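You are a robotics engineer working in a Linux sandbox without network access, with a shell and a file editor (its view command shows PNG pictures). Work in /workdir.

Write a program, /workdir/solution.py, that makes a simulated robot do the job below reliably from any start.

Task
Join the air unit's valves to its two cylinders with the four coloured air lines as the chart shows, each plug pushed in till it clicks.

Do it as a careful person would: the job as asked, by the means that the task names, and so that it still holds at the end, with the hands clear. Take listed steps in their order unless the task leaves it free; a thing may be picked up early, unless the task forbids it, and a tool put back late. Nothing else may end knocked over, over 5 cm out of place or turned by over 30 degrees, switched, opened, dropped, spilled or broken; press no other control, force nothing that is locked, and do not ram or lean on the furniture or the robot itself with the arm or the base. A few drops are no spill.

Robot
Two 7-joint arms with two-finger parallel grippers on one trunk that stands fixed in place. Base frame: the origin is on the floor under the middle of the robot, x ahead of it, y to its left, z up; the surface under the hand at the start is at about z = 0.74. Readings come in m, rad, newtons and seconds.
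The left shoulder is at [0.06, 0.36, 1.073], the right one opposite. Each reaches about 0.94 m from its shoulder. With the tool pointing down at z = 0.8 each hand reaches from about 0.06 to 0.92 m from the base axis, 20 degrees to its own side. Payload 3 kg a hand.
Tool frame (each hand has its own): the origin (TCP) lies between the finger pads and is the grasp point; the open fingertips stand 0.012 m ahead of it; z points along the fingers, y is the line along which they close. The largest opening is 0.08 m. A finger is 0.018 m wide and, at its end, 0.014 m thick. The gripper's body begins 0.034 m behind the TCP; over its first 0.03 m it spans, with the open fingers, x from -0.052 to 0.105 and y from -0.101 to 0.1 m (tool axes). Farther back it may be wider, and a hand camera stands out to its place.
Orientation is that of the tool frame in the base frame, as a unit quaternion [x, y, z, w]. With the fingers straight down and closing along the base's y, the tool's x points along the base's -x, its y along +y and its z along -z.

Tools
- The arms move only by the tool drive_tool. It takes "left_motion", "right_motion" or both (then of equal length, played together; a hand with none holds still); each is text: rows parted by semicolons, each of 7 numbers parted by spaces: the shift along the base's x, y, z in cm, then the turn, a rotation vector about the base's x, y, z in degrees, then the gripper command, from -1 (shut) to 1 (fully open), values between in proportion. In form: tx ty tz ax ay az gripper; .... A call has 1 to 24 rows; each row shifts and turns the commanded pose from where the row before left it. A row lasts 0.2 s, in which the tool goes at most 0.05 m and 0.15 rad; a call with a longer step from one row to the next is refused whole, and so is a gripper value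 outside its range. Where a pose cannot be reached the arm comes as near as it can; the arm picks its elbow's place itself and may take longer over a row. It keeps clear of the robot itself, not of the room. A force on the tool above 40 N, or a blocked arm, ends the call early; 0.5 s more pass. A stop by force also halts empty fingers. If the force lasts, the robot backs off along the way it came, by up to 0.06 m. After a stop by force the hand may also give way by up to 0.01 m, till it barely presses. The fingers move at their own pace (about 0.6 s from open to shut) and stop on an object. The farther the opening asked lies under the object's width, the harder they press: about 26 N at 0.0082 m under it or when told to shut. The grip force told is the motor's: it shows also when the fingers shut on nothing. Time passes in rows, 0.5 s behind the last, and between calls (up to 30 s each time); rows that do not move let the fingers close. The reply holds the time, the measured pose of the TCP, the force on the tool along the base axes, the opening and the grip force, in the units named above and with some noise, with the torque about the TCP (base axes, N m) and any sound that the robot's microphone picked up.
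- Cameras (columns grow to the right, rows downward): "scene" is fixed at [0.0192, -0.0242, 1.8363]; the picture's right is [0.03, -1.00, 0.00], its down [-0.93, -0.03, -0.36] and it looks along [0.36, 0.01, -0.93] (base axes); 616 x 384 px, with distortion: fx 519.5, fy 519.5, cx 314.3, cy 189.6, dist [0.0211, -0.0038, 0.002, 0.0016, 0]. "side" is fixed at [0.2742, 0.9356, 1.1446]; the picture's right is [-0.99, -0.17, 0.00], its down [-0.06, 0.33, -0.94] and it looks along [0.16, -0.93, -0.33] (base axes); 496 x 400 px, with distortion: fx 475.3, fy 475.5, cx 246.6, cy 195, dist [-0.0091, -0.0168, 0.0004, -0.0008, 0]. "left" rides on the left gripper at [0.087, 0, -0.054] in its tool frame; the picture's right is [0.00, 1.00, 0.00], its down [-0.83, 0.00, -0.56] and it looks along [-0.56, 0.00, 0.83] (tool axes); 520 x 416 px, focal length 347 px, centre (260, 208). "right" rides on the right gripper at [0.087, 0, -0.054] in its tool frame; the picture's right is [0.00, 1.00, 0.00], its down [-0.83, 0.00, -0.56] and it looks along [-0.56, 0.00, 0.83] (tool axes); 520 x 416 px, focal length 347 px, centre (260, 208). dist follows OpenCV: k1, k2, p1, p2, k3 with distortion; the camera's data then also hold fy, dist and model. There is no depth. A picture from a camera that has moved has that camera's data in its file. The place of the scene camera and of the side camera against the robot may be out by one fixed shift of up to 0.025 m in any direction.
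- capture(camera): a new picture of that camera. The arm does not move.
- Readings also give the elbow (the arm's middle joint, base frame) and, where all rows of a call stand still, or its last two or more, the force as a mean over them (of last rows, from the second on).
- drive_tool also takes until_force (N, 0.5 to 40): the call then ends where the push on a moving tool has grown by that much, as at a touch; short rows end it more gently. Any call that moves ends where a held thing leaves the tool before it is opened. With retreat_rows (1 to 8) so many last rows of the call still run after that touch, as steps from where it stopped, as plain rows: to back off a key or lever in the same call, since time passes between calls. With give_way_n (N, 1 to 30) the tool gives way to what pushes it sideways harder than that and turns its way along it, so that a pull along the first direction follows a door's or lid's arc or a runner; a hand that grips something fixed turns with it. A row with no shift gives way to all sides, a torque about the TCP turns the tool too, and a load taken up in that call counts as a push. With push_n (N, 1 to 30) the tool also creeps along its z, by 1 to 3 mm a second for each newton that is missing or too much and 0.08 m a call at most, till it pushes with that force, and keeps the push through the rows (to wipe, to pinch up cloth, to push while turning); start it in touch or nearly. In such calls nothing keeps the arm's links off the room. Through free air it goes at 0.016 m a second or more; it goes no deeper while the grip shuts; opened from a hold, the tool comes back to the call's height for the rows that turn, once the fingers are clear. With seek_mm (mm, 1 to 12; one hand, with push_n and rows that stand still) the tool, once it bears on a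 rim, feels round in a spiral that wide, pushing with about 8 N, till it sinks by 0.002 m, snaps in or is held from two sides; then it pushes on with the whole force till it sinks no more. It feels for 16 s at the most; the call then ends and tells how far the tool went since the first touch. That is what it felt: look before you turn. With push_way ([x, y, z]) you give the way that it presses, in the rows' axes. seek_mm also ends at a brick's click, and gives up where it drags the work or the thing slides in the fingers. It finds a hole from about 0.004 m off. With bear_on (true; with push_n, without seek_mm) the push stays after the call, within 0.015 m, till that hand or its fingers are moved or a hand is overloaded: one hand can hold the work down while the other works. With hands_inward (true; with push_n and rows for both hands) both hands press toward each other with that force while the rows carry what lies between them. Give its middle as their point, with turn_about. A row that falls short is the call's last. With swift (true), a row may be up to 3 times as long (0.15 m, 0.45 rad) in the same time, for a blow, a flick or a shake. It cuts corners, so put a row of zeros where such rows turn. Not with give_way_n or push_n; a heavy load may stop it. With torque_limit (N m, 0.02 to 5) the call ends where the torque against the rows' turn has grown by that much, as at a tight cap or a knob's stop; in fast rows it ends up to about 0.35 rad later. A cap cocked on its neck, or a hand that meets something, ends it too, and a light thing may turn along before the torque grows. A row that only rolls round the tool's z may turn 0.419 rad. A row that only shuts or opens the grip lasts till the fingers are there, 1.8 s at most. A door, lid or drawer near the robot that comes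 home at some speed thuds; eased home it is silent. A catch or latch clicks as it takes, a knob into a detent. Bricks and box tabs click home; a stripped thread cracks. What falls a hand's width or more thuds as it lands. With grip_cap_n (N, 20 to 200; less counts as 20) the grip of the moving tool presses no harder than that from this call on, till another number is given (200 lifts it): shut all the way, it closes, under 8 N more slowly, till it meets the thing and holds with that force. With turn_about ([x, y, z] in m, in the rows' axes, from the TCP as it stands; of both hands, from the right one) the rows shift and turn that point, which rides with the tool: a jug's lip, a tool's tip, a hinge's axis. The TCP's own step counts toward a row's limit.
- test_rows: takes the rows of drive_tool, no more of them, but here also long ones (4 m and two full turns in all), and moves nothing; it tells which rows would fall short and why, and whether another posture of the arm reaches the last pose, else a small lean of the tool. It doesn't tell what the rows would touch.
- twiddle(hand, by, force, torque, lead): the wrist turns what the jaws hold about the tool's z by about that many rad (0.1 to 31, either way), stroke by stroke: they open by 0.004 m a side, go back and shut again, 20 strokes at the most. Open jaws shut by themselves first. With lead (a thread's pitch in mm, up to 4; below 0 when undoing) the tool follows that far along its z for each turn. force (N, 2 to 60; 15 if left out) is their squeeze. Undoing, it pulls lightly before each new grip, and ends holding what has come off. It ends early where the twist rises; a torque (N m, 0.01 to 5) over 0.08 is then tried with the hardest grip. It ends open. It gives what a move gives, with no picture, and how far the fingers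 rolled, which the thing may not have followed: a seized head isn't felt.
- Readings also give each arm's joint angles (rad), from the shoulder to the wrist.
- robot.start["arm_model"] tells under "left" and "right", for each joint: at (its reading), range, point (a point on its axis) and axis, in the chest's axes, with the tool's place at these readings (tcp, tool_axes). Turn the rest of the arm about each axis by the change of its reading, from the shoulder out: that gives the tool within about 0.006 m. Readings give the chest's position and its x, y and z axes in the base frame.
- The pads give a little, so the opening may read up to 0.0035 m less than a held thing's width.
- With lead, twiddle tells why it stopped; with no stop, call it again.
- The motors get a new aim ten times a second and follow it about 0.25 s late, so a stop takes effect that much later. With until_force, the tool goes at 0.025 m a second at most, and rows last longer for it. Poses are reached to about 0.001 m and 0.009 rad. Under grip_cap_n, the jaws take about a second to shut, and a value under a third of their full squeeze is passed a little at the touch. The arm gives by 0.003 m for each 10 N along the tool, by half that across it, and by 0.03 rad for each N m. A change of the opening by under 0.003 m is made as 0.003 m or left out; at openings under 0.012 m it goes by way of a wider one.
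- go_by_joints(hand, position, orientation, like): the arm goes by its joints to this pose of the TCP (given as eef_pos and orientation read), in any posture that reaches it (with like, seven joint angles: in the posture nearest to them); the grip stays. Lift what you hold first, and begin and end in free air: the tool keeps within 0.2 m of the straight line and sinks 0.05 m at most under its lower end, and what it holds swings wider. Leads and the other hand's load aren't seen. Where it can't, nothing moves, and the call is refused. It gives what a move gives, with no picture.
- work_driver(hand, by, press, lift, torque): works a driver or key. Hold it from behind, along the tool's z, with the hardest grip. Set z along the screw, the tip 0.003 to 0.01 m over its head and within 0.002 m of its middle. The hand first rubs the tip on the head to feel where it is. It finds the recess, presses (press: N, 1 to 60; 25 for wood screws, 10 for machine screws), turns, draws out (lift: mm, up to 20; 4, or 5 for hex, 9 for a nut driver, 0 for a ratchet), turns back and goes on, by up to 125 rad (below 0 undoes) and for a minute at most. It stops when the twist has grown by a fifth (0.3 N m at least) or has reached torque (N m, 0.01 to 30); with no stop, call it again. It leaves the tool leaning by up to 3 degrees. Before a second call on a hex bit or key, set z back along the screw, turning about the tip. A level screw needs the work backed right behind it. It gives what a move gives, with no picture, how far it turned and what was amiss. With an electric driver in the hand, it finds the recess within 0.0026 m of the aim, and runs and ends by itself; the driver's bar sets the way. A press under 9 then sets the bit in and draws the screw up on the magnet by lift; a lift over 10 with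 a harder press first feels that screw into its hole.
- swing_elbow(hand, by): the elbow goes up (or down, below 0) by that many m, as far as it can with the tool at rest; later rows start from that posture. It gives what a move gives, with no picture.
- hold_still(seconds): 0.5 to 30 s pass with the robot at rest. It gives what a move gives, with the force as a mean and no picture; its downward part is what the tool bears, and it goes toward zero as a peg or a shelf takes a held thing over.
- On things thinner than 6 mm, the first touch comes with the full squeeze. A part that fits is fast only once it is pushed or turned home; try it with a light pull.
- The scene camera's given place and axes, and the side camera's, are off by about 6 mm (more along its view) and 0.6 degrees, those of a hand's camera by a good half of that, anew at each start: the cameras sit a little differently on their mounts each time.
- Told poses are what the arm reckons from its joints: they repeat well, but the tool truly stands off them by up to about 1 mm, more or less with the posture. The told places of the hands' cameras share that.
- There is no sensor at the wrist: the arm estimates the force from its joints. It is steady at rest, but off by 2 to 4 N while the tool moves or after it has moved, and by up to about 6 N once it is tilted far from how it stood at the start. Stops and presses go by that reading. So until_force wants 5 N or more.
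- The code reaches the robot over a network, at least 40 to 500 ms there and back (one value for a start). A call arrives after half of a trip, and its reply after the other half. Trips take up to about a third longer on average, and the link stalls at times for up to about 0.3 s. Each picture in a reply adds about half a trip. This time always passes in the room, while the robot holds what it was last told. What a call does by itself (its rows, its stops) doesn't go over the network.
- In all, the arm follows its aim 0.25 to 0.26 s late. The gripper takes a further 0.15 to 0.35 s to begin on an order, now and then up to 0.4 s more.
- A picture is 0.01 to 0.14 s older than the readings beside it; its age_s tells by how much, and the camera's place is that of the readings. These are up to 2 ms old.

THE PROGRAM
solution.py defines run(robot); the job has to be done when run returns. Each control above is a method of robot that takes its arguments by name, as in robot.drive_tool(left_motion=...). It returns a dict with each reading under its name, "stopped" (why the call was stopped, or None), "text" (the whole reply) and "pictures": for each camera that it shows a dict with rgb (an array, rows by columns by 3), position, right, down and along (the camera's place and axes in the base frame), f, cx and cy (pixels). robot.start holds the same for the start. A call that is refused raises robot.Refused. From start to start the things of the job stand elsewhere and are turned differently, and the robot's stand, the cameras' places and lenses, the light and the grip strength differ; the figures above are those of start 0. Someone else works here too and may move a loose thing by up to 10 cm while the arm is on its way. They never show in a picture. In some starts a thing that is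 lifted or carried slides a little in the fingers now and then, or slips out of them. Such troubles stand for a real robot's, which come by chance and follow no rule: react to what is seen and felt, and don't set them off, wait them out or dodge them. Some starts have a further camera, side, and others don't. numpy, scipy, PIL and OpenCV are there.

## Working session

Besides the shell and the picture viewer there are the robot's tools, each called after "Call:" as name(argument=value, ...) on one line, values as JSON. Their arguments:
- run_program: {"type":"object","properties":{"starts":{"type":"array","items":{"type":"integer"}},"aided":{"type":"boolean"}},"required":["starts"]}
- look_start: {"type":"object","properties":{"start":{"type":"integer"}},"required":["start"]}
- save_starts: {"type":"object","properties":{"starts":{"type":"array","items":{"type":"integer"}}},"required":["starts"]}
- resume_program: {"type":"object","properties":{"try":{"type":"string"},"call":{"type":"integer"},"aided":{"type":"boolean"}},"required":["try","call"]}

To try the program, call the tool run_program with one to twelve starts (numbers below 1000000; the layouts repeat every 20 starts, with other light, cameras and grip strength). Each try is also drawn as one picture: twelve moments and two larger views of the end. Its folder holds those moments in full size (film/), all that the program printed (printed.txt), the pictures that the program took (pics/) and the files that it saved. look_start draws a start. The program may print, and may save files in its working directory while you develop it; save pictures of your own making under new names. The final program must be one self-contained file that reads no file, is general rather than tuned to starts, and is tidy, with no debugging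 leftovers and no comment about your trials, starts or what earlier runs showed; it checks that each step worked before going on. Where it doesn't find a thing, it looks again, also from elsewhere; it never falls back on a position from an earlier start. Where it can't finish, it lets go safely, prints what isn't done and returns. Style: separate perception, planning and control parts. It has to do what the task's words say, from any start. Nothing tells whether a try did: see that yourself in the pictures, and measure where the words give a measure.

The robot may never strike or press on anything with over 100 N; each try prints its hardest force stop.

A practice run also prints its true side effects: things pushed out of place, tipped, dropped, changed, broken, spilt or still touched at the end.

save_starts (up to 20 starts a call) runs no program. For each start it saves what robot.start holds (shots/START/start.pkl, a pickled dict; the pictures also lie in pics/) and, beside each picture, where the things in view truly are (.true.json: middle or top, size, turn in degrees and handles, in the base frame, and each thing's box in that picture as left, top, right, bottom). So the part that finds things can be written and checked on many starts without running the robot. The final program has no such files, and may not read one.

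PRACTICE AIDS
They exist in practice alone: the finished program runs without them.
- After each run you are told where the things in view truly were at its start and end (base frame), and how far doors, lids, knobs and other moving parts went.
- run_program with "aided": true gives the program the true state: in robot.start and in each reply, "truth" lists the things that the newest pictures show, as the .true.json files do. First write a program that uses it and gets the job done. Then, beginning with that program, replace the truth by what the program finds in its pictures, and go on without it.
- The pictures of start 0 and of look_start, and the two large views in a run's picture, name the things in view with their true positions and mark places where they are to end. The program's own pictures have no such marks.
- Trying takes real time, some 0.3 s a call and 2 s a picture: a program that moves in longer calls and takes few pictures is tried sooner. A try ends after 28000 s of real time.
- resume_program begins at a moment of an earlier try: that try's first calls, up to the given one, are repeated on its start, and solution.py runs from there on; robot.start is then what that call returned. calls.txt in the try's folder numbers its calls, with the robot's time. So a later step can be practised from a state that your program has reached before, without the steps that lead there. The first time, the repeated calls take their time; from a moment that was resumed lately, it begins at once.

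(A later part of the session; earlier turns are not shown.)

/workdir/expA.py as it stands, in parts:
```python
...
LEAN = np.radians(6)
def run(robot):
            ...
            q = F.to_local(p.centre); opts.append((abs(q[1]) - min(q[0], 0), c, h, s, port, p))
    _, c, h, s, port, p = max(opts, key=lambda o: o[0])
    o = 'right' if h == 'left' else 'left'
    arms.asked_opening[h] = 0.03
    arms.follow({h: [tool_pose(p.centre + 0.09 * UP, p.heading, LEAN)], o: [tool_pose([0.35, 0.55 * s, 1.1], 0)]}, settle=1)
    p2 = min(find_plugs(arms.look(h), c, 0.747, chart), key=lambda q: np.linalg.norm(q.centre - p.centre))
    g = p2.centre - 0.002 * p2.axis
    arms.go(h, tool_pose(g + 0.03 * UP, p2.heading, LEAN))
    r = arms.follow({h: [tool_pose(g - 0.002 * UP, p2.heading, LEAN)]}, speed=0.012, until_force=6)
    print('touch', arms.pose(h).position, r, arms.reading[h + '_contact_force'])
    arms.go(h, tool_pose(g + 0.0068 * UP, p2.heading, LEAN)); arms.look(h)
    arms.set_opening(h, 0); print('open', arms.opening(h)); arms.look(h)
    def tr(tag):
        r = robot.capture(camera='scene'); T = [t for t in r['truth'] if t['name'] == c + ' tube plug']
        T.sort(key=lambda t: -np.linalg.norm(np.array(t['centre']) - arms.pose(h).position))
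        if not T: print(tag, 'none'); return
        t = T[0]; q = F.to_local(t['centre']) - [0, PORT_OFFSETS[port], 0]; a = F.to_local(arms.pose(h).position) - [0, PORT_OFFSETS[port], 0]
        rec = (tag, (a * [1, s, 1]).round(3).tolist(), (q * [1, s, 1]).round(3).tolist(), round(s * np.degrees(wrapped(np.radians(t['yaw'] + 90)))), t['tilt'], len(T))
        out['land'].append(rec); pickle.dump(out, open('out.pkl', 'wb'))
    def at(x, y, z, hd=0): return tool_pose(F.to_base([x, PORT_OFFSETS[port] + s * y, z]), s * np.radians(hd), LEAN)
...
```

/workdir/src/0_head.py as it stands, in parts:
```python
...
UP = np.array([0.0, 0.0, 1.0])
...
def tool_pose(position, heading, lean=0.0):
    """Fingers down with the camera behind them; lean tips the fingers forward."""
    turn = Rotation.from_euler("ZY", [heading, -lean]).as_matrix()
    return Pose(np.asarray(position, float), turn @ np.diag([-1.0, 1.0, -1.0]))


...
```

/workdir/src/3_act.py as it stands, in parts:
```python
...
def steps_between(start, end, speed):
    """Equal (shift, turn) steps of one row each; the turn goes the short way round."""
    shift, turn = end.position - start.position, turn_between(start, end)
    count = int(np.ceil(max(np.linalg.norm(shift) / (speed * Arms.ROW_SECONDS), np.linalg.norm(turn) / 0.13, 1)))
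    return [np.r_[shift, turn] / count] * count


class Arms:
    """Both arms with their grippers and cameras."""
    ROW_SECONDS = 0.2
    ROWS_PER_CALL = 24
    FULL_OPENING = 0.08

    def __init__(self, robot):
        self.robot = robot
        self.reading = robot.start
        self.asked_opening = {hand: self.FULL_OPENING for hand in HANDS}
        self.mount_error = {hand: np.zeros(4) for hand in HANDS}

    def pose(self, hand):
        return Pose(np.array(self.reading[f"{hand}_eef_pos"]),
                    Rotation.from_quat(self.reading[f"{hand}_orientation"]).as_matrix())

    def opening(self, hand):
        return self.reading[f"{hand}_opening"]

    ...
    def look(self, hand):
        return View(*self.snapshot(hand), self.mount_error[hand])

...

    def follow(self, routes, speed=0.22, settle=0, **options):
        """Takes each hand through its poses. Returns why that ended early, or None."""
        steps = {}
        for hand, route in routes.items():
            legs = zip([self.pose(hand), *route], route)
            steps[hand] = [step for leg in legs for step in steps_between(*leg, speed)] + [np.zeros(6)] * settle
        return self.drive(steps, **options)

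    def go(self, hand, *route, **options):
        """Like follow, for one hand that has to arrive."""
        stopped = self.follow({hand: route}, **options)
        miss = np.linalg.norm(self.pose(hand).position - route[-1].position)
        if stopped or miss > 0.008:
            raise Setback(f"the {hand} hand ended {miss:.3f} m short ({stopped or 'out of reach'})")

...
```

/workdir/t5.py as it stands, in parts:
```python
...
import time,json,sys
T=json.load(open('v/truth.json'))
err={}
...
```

View /workdir/v/a.png

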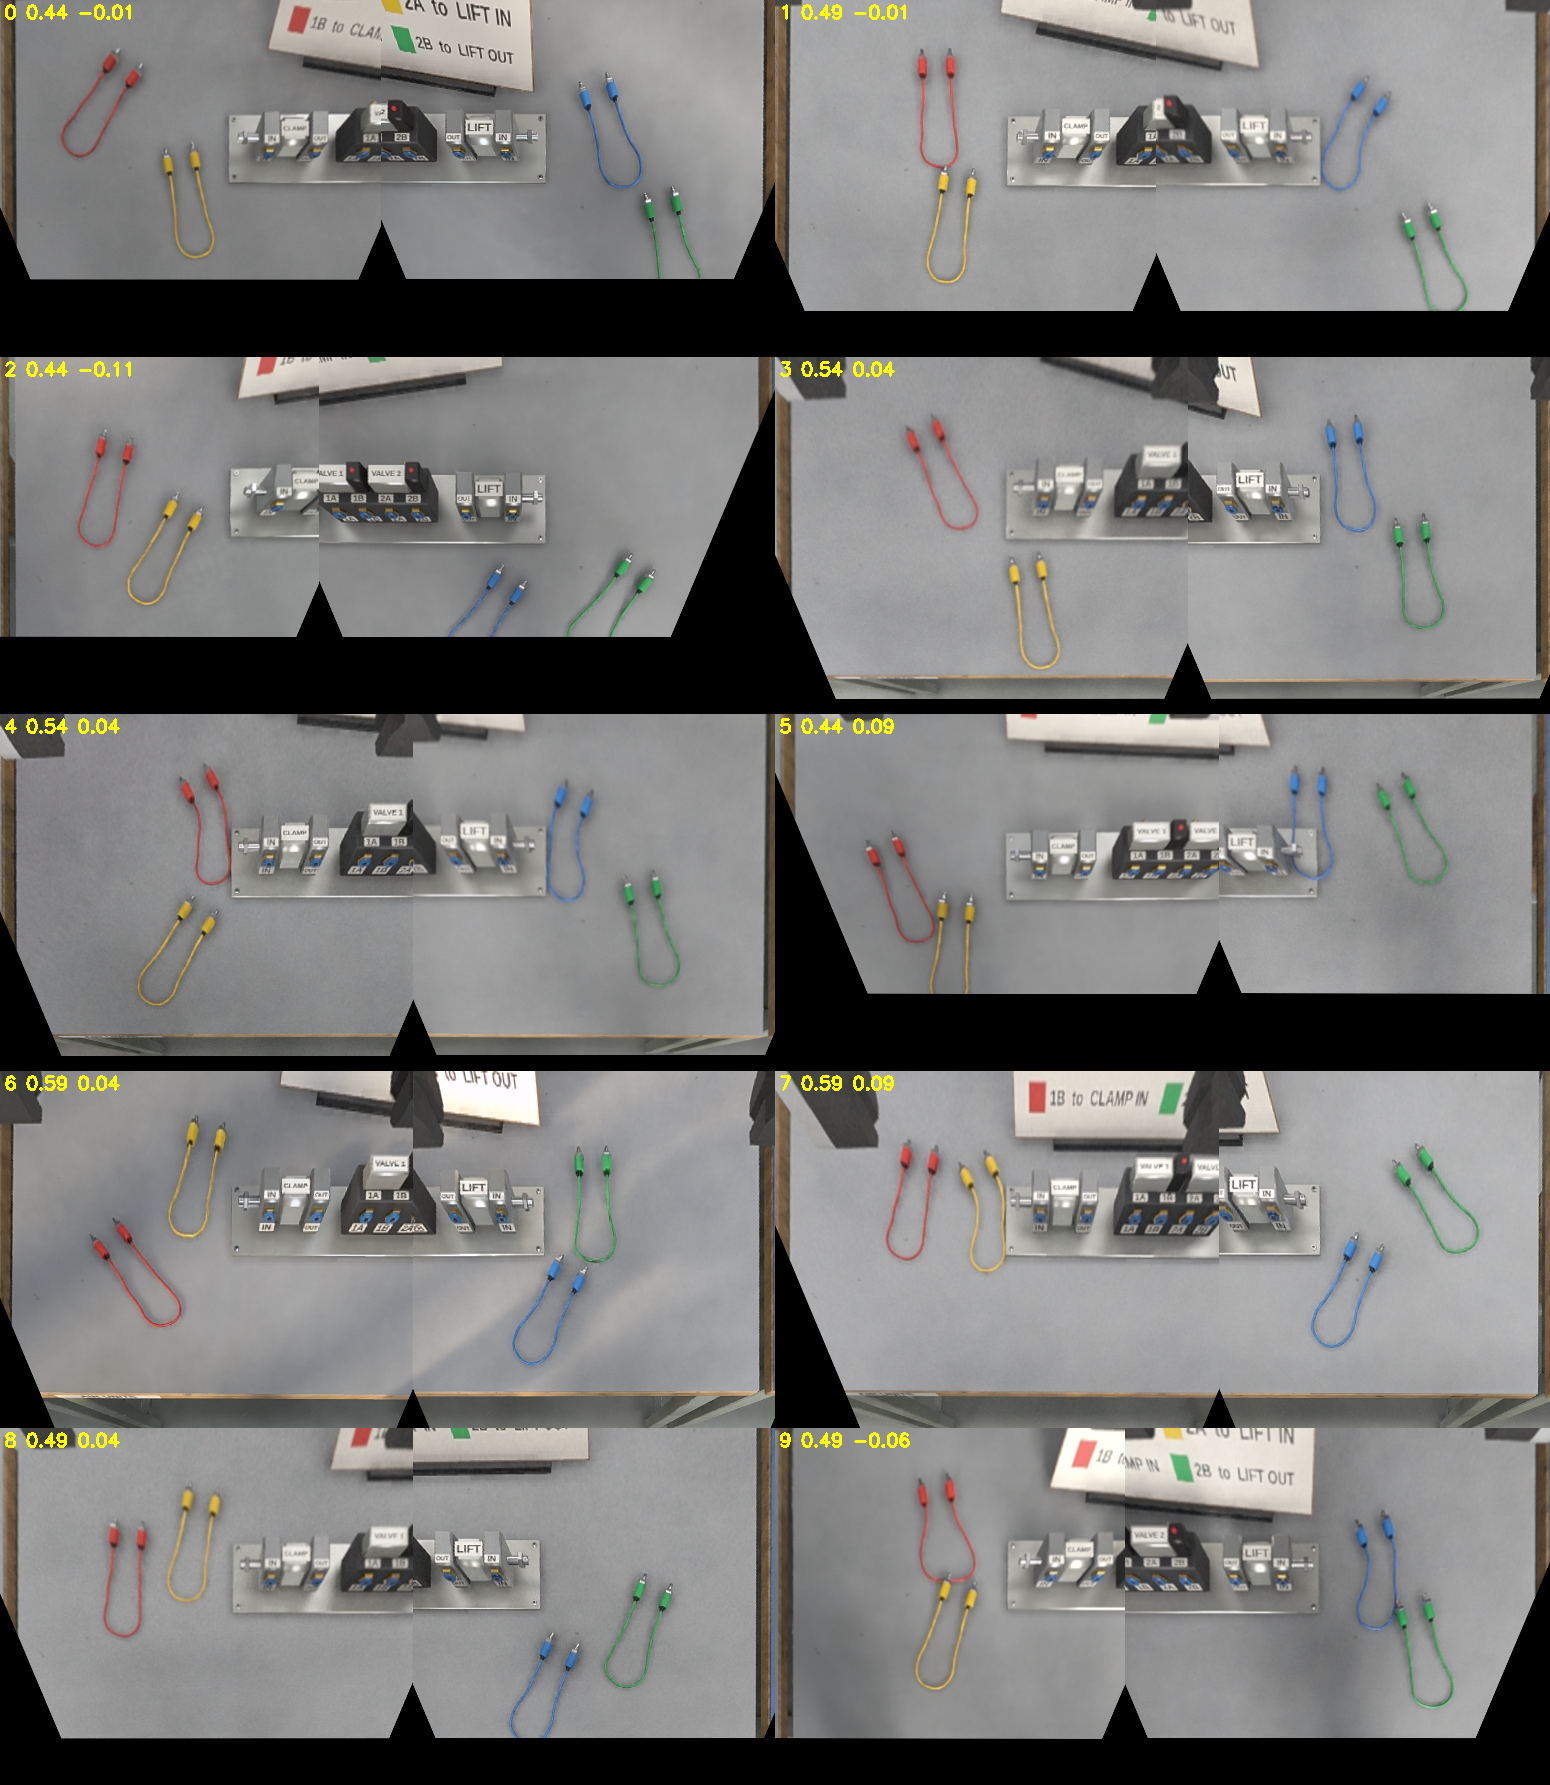

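View /workdir/v/b.png

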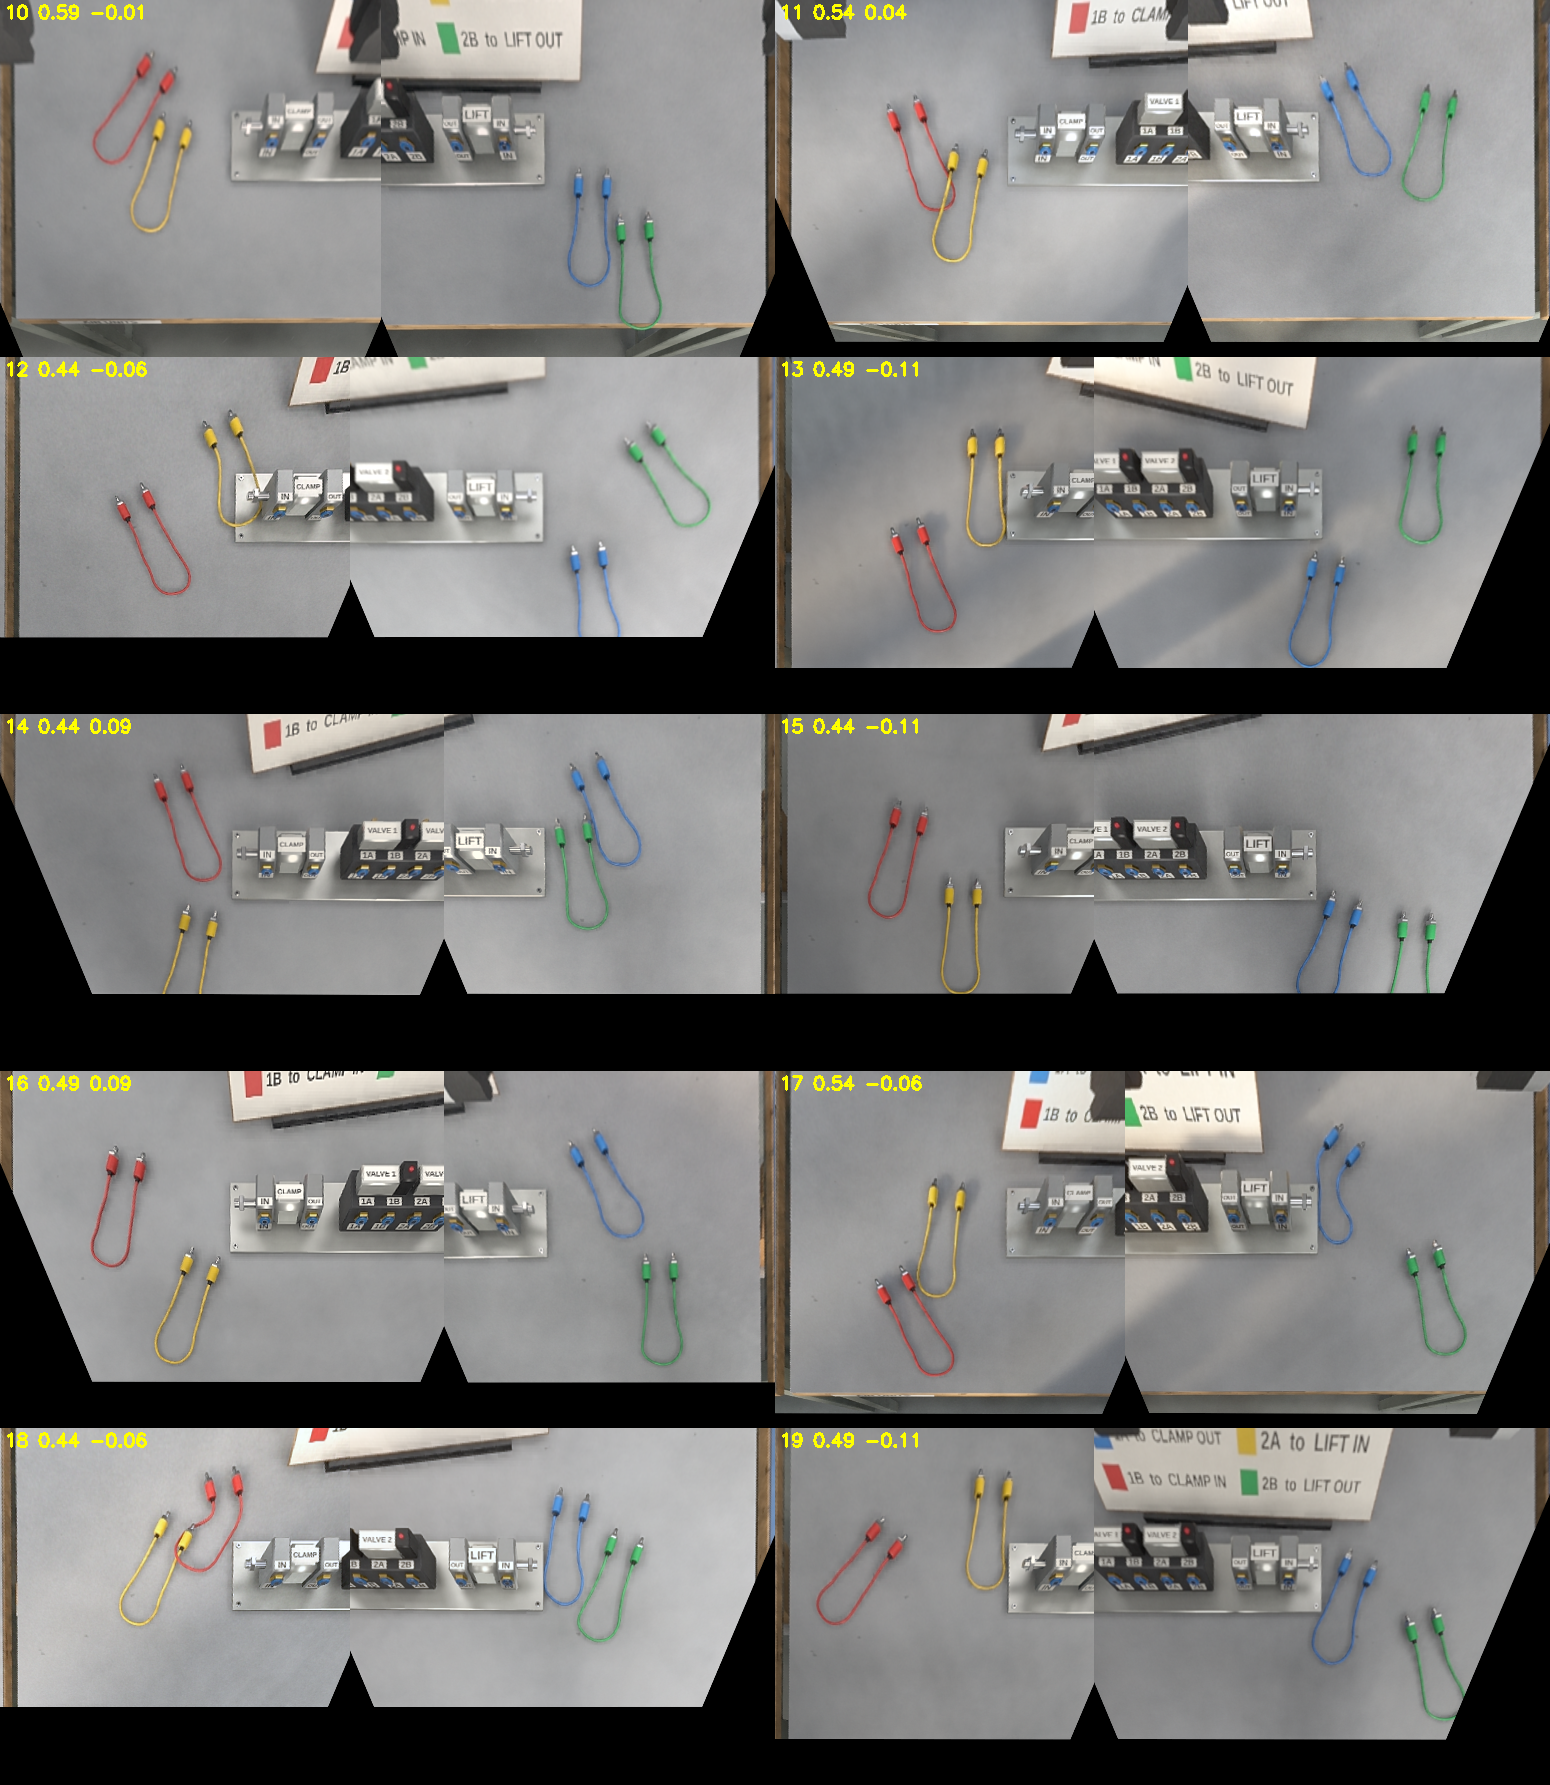

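```bash
cd /workdir; python3 - <<'E'
import json
T=json.load(open('v/truth.json')); print({tuple(t['size']) for v in T.values() for t in v if 'plug' in t['name']})
s=open('src/3_act.py').read()
s=s.replace('''    def follow(self, routes, speed=0.22, settle=0, **options):
        """Takes each hand through its poses. Returns why that ended early, or None."""
        steps = {}
        for hand, route in routes.items():
            legs = zip([self.pose(hand), *route], route)
            steps[hand] = [step for leg in legs for step in steps_between(*leg, speed)] + [np.zeros(6)] * settle
''','''    def follow(self, routes, speed=0.22, settle=0, steady=False, **options):
        """Takes each hand through its poses. Returns why that ended early, or None.

        With steady, each change of speed is spread over one swing of a hanging line, which keeps it calm.
        """
        steps = {}
        for hand, route in routes.items():
            own = [step for leg in zip([self.pose(hand), *route], route) for step in steps_between(*leg, speed)]
            if steady:
                spread = np.ones(self.ROWS_PER_SWING) / self.ROWS_PER_SWING
                own = list(np.apply_along_axis(np.convolve, 0, np.array(own), spread))
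            steps[hand] = own + [np.zeros(6)] * settle
''')
s=s.replace("    ROWS_PER_CALL = 24\n","    ROWS_PER_CALL = 24\n    ROWS_PER_SWING = 5\n")
open('src/3_act.py','w').write(s)
s=open('expA.py').read()
s=s.replace("""    r = arms.follow({h: [tool_pose(g - 0.002 * UP, p2.heading, LEAN)]}, speed=0.012, until_force=6)
    print('touch', arms.pose(h).position, r, arms.reading[h + '_contact_force'])
""","").replace("0.0068 * UP, p2.heading, LEAN)); arms.look(h)","0.0076 * UP, p2.heading, LEAN), speed=0.04); print(arms.pose(h).position)")
a=s.index("    V = {")
s=s[:a]+'''    s0 = s
    for k in ('g', 'h', 'gx', 'hx', 'ix', 'i'):
        s = -s0 if 'x' in k else s0
        port = 3 if s > 0 else 4
        route = {'g': [at(-0.06, 0.07, 0.31), at(-0.15, 0.05, 0.22), at(-0.15, 0.0, 0.10)],
                 'h': [at(-0.07, 0.21, 0.31), at(-0.14, 0.15, 0.21), at(-0.13, 0.0, 0.09)],
                 'i': [at(-0.07, 0.15, 0.31), at(-0.15, 0.12, 0.21), at(-0.15, 0.0, 0.09)]}[k[0]]
        top = replace(route[0], position=route[0].position + 0.05 * UP)
        if k != 'g':
            here = arms.pose(h).position
            arms.go(h, tool_pose([here[0] - 0.03, here[1], 0.9], 0, LEAN), tool_pose([here[0] - 0.03, here[1], 1.11], 0, LEAN), steady=True)
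        arms.go(h, top, speed=0.2, steady=True)
        if k in 'gi': tr('hang')
        arms.go(h, *route, speed=0.14, steady=True)
        arms.go(h, at(-0.05, 0, 0.07), at(-0.025, 0, 0.085), at(-0.037, 0, 0.05), speed=0.12)
        tr(k)
        if arms.opening(h) < 0.005: print('lost'); break
'''
s=s.replace("at(-0.025, 0, 0.085), ","")
open('expB.py','w').write(s)
E
cat src/0_head.py src/1_see.py src/3_act.py expB.py > solution.py
```

```text
{(0.016, 0.014, 0.047)}
```

Call:
run_program(starts=[41,47,49,50,51,57], aided=true)

```text
start 41: the program ran to its end; ended at 81 s after 41 calls; force stops 0; side effects: au yellow a is still touched; picture: runs/009_start41/film.png
truly, at the start (base frame, m): blue air line middle [0.526, -0.3, 0.743]; blue tube plug middle [0.624, -0.323, 0.747], turned -125.0 degrees; blue tube plug middle [0.599, -0.359, 0.747], turned -125.0 degrees; red air line middle [0.564, 0.349, 0.743]; red tube plug middle [0.658, 0.375, 0.747], turned -88.0 degrees; red tube plug middle [0.66, 0.331, 0.747], turned -88.0 degrees; yellow air line middle [0.38, 0.331, 0.743]; yellow tube plug middle [0.477, 0.34, 0.747], turned -98.0 degrees; yellow tube plug middle [0.471, 0.296, 0.747], turned -98.0 degrees; green air line middle [0.322, -0.455, 0.743]; green tube plug middle [0.403, -0.401, 0.747], turned -69.0 degrees; green tube plug middle [0.419, -0.442, 0.747], turned -69.0 degrees; air line chart middle [0.768, 0.031, 0.875], turned -102.0 degrees
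truly, at the end (base frame, m): blue air line middle [0.526, -0.3, 0.743]; blue tube plug middle [0.624, -0.323, 0.747], turned -125.0 degrees; blue tube plug middle [0.599, -0.359, 0.747], turned -125.0 degrees; red air line middle [0.564, 0.349, 0.743]; red tube plug middle [0.658, 0.375, 0.747], turned -88.0 degrees; red tube plug middle [0.66, 0.331, 0.747], turned -88.0 degrees; yellow air line middle [0.356, -0.077, 0.751]; yellow tube plug middle [0.464, -0.028, 0.782], turned -90.0 degrees; yellow tube plug middle [0.394, -0.202, 0.747], turned -147.0 degrees; green air line middle [0.322, -0.455, 0.743]; green tube plug middle [0.403, -0.401, 0.747], turned -69.0 degrees; green tube plug middle [0.419, -0.442, 0.747], turned -69.0 degrees; air line chart middle [0.768, 0.031, 0.875], turned -102.0 degrees
[0.4687 0.3398 0.7554]
open 0.0126

start 47: the program crashed; ended at 30 s after 17 calls; force stops 0; side effects: au blue b is still touched; picture: runs/009_start47/film.png
truly, at the start (base frame, m): blue air line middle [0.485, -0.19, 0.743]; blue tube plug middle [0.58, -0.21, 0.747], turned -115.0 degrees; blue tube plug middle [0.562, -0.25, 0.747], turned -115.0 degrees; red air line middle [0.628, 0.496, 0.743]; red tube plug middle [0.726, 0.498, 0.747], turned -102.0 degrees; red tube plug middle [0.717, 0.455, 0.747], turned -102.0 degrees; yellow air line middle [0.611, 0.367, 0.743]; yellow tube plug middle [0.693, 0.403, 0.747], turned -64.0 degrees; yellow tube plug middle [0.712, 0.364, 0.747], turned -64.0 degrees; green air line middle [0.632, -0.361, 0.743]; green tube plug middle [0.696, -0.288, 0.747], turned -54.0 degrees; green tube plug middle [0.722, -0.324, 0.747], turned -54.0 degrees; air line chart middle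 [0.828, 0.115, 0.875], turned -89.0 degrees
truly, at the end (base frame, m): blue air line middle [0.466, 0.258, 0.962]; blue tube plug middle [0.447, 0.267, 0.793], turned 91.0 degrees; blue tube plug middle [0.532, 0.271, 1.094], turned -89.0 degrees; red air line middle [0.628, 0.496, 0.743]; red tube plug middle [0.726, 0.498, 0.747], turned -102.0 degrees; red tube plug middle [0.717, 0.455, 0.747], turned -102.0 degrees; yellow air line middle [0.611, 0.367, 0.743]; yellow tube plug middle [0.693, 0.403, 0.747], turned -64.0 degrees; yellow tube plug middle [0.712, 0.364, 0.747], turned -64.0 degrees; green air line middle [0.632, -0.361, 0.743]; green tube plug middle [0.696, -0.288, 0.747], turned -54.0 degrees; green tube plug middle [0.722, -0.324, 0.747], turned -54.0 degrees; air line chart middle [0.828, 0.115, 0.875], turned -89.0 degrees
[ 0.5537 -0.2458  0.7551]
open 0.0127
Traceback (most recent call last):
  File "solution.py", line 641, in run
    arms.go(h, top, speed=0.2, steady=True)
    ~~~~~~~^^^^^^^^^^^^^^^^^^^^^^^^^^^^^^^^
  File "solution.py", line 581, in go
    raise Setback(f"the {hand} hand ended {miss:.3f} m short ({stopped or 'out of reach'})")
<run_path>.Setback: the right hand ended 0.050 m short (out of reach)

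start 49: the program ran to its end; ended at 96 s after 41 calls; force stops 0; side effects: au blue b is still touched; picture: runs/009_start49/film.png
truly, at the start (base frame, m): blue air line middle [0.507, -0.405, 0.743]; blue tube plug middle [0.593, -0.376, 0.747], turned -71.0 degrees; blue tube plug middle [0.607, -0.417, 0.747], turned -71.0 degrees; red air line middle [0.569, 0.288, 0.743]; red tube plug middle [0.655, 0.326, 0.747], turned -80.0 degrees; red tube plug middle [0.663, 0.283, 0.747], turned -80.0 degrees; yellow air line middle [0.406, 0.297, 0.743]; yellow tube plug middle [0.504, 0.289, 0.747], turned -108.0 degrees; yellow tube plug middle [0.49, 0.248, 0.747], turned -108.0 degrees; green air line middle [0.379, -0.485, 0.743]; green tube plug middle [0.465, -0.44, 0.747], turned -76.0 degrees; green tube plug middle [0.476, -0.482, 0.747], turned -76.0 degrees; air line chart middle [0.714, -0.095, 0.875], turned -96.0 degrees
truly, at the end (base frame, m): blue air line middle [0.357, 0.01, 0.751]; blue tube plug middle [0.391, 0.129, 0.747], turned -21.0 degrees; blue tube plug middle [0.467, -0.041, 0.782], turned -90.0 degrees; red air line middle [0.569, 0.288, 0.743]; red tube plug middle [0.655, 0.326, 0.747], turned -80.0 degrees; red tube plug middle [0.663, 0.283, 0.747], turned -80.0 degrees; yellow air line middle [0.406, 0.297, 0.743]; yellow tube plug middle [0.504, 0.289, 0.747], turned -108.0 degrees; yellow tube plug middle [0.49, 0.248, 0.747], turned -108.0 degrees; green air line middle [0.387, -0.485, 0.743]; green tube plug middle [0.469, -0.441, 0.747], turned -76.0 degrees; green tube plug middle [0.49, -0.481, 0.747], turned -76.0 degrees; air line chart middle [0.714, -0.095, 0.875], turned -96.0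 degrees
[ 0.5983 -0.4202  0.7549]
open 0.0129

start 50: the program ran to its end; ended at 84 s after 41 calls; force stops 0; side effects: au blue b is still touched; picture: runs/009_start50/film.png
truly, at the start (base frame, m): blue air line middle [0.472, -0.33, 0.743]; blue tube plug middle [0.568, -0.312, 0.747], turned -93.0 degrees; blue tube plug middle [0.566, -0.356, 0.747], turned -93.0 degrees; red air line middle [0.661, 0.411, 0.743]; red tube plug middle [0.752, 0.375, 0.747], turned -125.0 degrees; red tube plug middle [0.727, 0.339, 0.747], turned -125.0 degrees; yellow air line middle [0.555, 0.361, 0.743]; yellow tube plug middle [0.653, 0.353, 0.747], turned -108.0 degrees; yellow tube plug middle [0.64, 0.311, 0.747], turned -108.0 degrees; green air line middle [0.403, -0.407, 0.743]; green tube plug middle [0.496, -0.378, 0.747], turned -86.0 degrees; green tube plug middle [0.499, -0.422, 0.747], turned -86.0 degrees; air line chart middle [0.803, -0.107, 0.875], turned -91.0 degrees
truly, at the end (base frame, m): blue air line middle [0.453, 0.053, 0.75]; blue tube plug middle [0.487, 0.178, 0.747], turned -27.0 degrees; blue tube plug middle [0.563, 0.008, 0.782], turned -91.0 degrees; red air line middle [0.661, 0.411, 0.743]; red tube plug middle [0.752, 0.375, 0.747], turned -125.0 degrees; red tube plug middle [0.727, 0.339, 0.747], turned -125.0 degrees; yellow air line middle [0.555, 0.361, 0.743]; yellow tube plug middle [0.653, 0.353, 0.747], turned -108.0 degrees; yellow tube plug middle [0.64, 0.311, 0.747], turned -108.0 degrees; green air line middle [0.403, -0.407, 0.743]; green tube plug middle [0.496, -0.378, 0.747], turned -86.0 degrees; green tube plug middle [0.499, -0.422, 0.747], turned -86.0 degrees; air line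 chart middle [0.803, -0.107, 0.875], turned -91.0 degrees
[ 0.5568 -0.3567  0.7538]
open 0.0126

start 51: the program ran to its end; ended at 87 s after 41 calls; force stops 0; side effects: au yellow a is still touched; picture: runs/009_start51/film.png
truly, at the start (base frame, m): blue air line middle [0.588, -0.282, 0.743]; blue tube plug middle [0.665, -0.222, 0.747], turned -65.0 degrees; blue tube plug middle [0.683, -0.262, 0.747], turned -65.0 degrees; red air line middle [0.542, 0.417, 0.743]; red tube plug middle [0.624, 0.471, 0.747], turned -70.0 degrees; red tube plug middle [0.639, 0.429, 0.747], turned -69.0 degrees; yellow air line middle [0.463, 0.372, 0.744]; yellow tube plug middle [0.561, 0.375, 0.747], turned -101.0 degrees; yellow tube plug middle [0.551, 0.329, 0.747], turned -103.0 degrees; green air line middle [0.55, -0.382, 0.743]; green tube plug middle [0.648, -0.38, 0.747], turned -102.0 degrees; green tube plug middle [0.639, -0.423, 0.747], turned -102.0 degrees; air line chart middle [0.804, 0.013, 0.875], turned -87.0 degrees
truly, at the end (base frame, m): blue air line middle [0.588, -0.282, 0.743]; blue tube plug middle [0.665, -0.222, 0.747], turned -65.0 degrees; blue tube plug middle [0.683, -0.262, 0.747], turned -65.0 degrees; red air line middle [0.544, 0.42, 0.743]; red tube plug middle [0.63, 0.474, 0.747], turned -70.0 degrees; red tube plug middle [0.638, 0.428, 0.747], turned -70.0 degrees; yellow air line middle [0.404, -0.027, 0.751]; yellow tube plug middle [0.518, 0.019, 0.782], turned -90.0 degrees; yellow tube plug middle [0.436, -0.15, 0.747], turned -145.0 degrees; green air line middle [0.55, -0.382, 0.743]; green tube plug middle [0.648, -0.38, 0.747], turned -102.0 degrees; green tube plug middle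 [0.639, -0.423, 0.747], turned -102.0 degrees; air line chart middle [0.804, 0.013, 0.875], turned -87.0 degrees
[0.5531 0.3758 0.7565]
open 0.0126

start 57: the program ran to its end; ended at 82 s after 41 calls; force stops 0; side effects: au yellow a is still touched; picture: runs/009_start57/film.png
truly, at the start (base frame, m): blue air line middle [0.602, -0.332, 0.743]; blue tube plug middle [0.702, -0.335, 0.747], turned -129.0 degrees; blue tube plug middle [0.675, -0.369, 0.747], turned -129.0 degrees; red air line middle [0.389, 0.321, 0.743]; red tube plug middle [0.462, 0.386, 0.747], turned -61.0 degrees; red tube plug middle [0.483, 0.348, 0.747], turned -61.0 degrees; yellow air line middle [0.521, 0.297, 0.743]; yellow tube plug middle [0.619, 0.306, 0.747], turned -98.0 degrees; yellow tube plug middle [0.613, 0.263, 0.747], turned -98.0 degrees; green air line middle [0.419, -0.506, 0.743]; green tube plug middle [0.504, -0.458, 0.747], turned -74.0 degrees; green tube plug middle [0.516, -0.5, 0.747], turned -74.0 degrees; air line chart middle [0.753, -0.016, 0.875], turned -92.0 degrees
truly, at the end (base frame, m): blue air line middle [0.602, -0.332, 0.743]; blue tube plug middle [0.702, -0.335, 0.747], turned -129.0 degrees; blue tube plug middle [0.675, -0.369, 0.747], turned -129.0 degrees; red air line middle [0.389, 0.321, 0.743]; red tube plug middle [0.462, 0.386, 0.747], turned -61.0 degrees; red tube plug middle [0.483, 0.348, 0.747], turned -61.0 degrees; yellow air line middle [0.401, -0.113, 0.752]; yellow tube plug middle [0.515, -0.08, 0.783], turned -90.0 degrees; yellow tube plug middle [0.441, -0.223, 0.747], turned -134.0 degrees; green air line middle [0.419, -0.506, 0.743]; green tube plug middle [0.504, -0.458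, 0.747], turned -74.0 degrees; green tube plug middle [0.516, -0.5, 0.747], turned -74.0 degrees; air line chart middle [0.753, -0.016, 0.875], turned -92.0 degrees
[0.6111 0.3066 0.7542]
open 0.0126
```

```bash
cd /workdir; python3 - <<'E'
import pickle,glob
R={}
for d in sorted(glob.glob('runs/009_*')):
    o=pickle.load(open(d+'/out.pkl','rb'))
    for r in o['land']: R.setdefault(r[0],[]).append((d[-2:],*r[1:]))
for k,v in R.items():
    print(k)
    for r in v: print('  ',r)
E
```

```text
hang
   ('41', [-0.06, 0.071, 0.361], [-0.115, 0.104, 0.053], 170, 8, 2)
   ('41', [-0.07, 0.149, 0.359], [-0.094, 0.129, 0.048], 172, 10, 2)
   ('47', [-0.06, 0.07, 0.36], [-0.098, 0.065, 0.053], 177, 7, 2)
   ('49', [-0.059, 0.07, 0.361], [-0.126, 0.05, 0.058], 151, 16, 2)
   ('49', [-0.069, 0.15, 0.36], [-0.11, 0.132, 0.057], 144, 12, 2)
   ('50', [-0.06, 0.071, 0.359], [-0.083, 0.079, 0.056], 167, 10, 2)
   ('50', [-0.07, 0.149, 0.36], [-0.139, 0.164, 0.055], 164, 3, 2)
   ('51', [-0.06, 0.07, 0.36], [-0.14, 0.06, 0.051], 171, 3, 2)
   ('51', [-0.07, 0.15, 0.36], [-0.137, 0.167, 0.05], 167, 4, 2)
   ('57', [-0.06, 0.07, 0.36], [-0.139, 0.058, 0.053], 178, 2, 2)
   ('57', [-0.07, 0.149, 0.359], [-0.121, 0.158, 0.049], 172, 4, 2)
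g
   ('41', [-0.037, 0.0, 0.051], [-0.108, 0.116, 0.007], 43, 90, 2)
   ('47', [-0.037, 0.0, 0.05], [-0.103, 0.131, 0.007], 45, 90, 2)
   ('49', [-0.037, -0.001, 0.05], [-0.072, 0.124, 0.007], 40, 90, 2)
   ('50', [-0.036, 0.001, 0.051], [-0.09, 0.111, 0.007], 33, 90, 2)
   ('51', [-0.037, 0.0, 0.049], [-0.141, 0.167, 0.007], 66, 90, 2)
   ('57', [-0.037, -0.0, 0.05], [-0.096, 0.11, 0.007], 38, 90, 2)
h
   ('41', [-0.038, 0.001, 0.05], [-0.105, -0.068, 0.007], -90, 90, 2)
   ('49', [-0.037, 0.001, 0.05], [-0.114, 0.183, 0.007], 71, 90, 2)
   ('50', [-0.037, 0.0, 0.049], [-0.104, 0.178, 0.007], 57, 90, 2)
   ('51', [-0.036, -0.0, 0.05], [-0.131, 0.185, 0.007], 66, 90, 2)
   ('57', [-0.037, 0.001, 0.05], [-0.158, 0.192, 0.007], 77, 90, 2)
gx
   ('41', [-0.038, -0.0, 0.05], [-0.081, -0.082, 0.007], -26, 90, 2)
   ('49', [-0.036, -0.0, 0.05], [-0.096, 0.042, 0.007], 69, 90, 2)
   ('50', [-0.037, 0.001, 0.05], [-0.075, 0.054, 0.007], 65, 90, 2)
   ('51', [-0.037, 0.0, 0.051], [-0.063, 0.045, 0.007], 60, 90, 2)
   ('57', [-0.037, -0.001, 0.05], [-0.092, 0.064, 0.007], 81, 90, 2)
hx
   ('41', [-0.037, 0.001, 0.05], [-0.046, 0.007, 0.007], 12, 90, 2)
   ('49', [-0.036, -0.0, 0.05], [-0.1, 0.152, 0.008], -116, 92, 2)
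   ('50', [-0.037, -0.0, 0.051], [-0.124, 0.171, 0.007], -121, 92, 2)
   ('51', [-0.037, 0.0, 0.05], [-0.116, 0.164, 0.007], -124, 91, 2)
   ('57', [-0.037, -0.0, 0.05], [-0.124, 0.15, 0.007], -110, 90, 2)
ix
   ('41', [-0.037, -0.0, 0.05], [-0.146, 0.101, 0.007], 107, 90, 2)
   ('49', [-0.036, -0.0, 0.051], [-0.112, 0.106, 0.007], -130, 90, 2)
   ('50', [-0.037, -0.001, 0.051], [-0.093, 0.081, 0.007], 55, 90, 2)
   ('51', [-0.037, 0.0, 0.05], [-0.112, 0.088, 0.007], 87, 90, 2)
   ('57', [-0.037, 0.0, 0.051], [-0.141, 0.134, 0.007], -108, 91, 2)
i
   ('41', [-0.038, 0.0, 0.05], [-0.101, 0.173, 0.007], 57, 90, 2)
   ('49', [-0.037, 0.0, 0.05], [-0.104, 0.17, 0.007], 69, 90, 2)
   ('50', [-0.037, -0.001, 0.05], [-0.106, 0.169, 0.007], 62, 90, 2)
   ('51', [-0.037, -0.0, 0.05], [-0.11, 0.169, 0.007], 55, 90, 2)
   ('57', [-0.037, 0.001, 0.051], [-0.103, 0.144, 0.007], 44, 90, 2)
```

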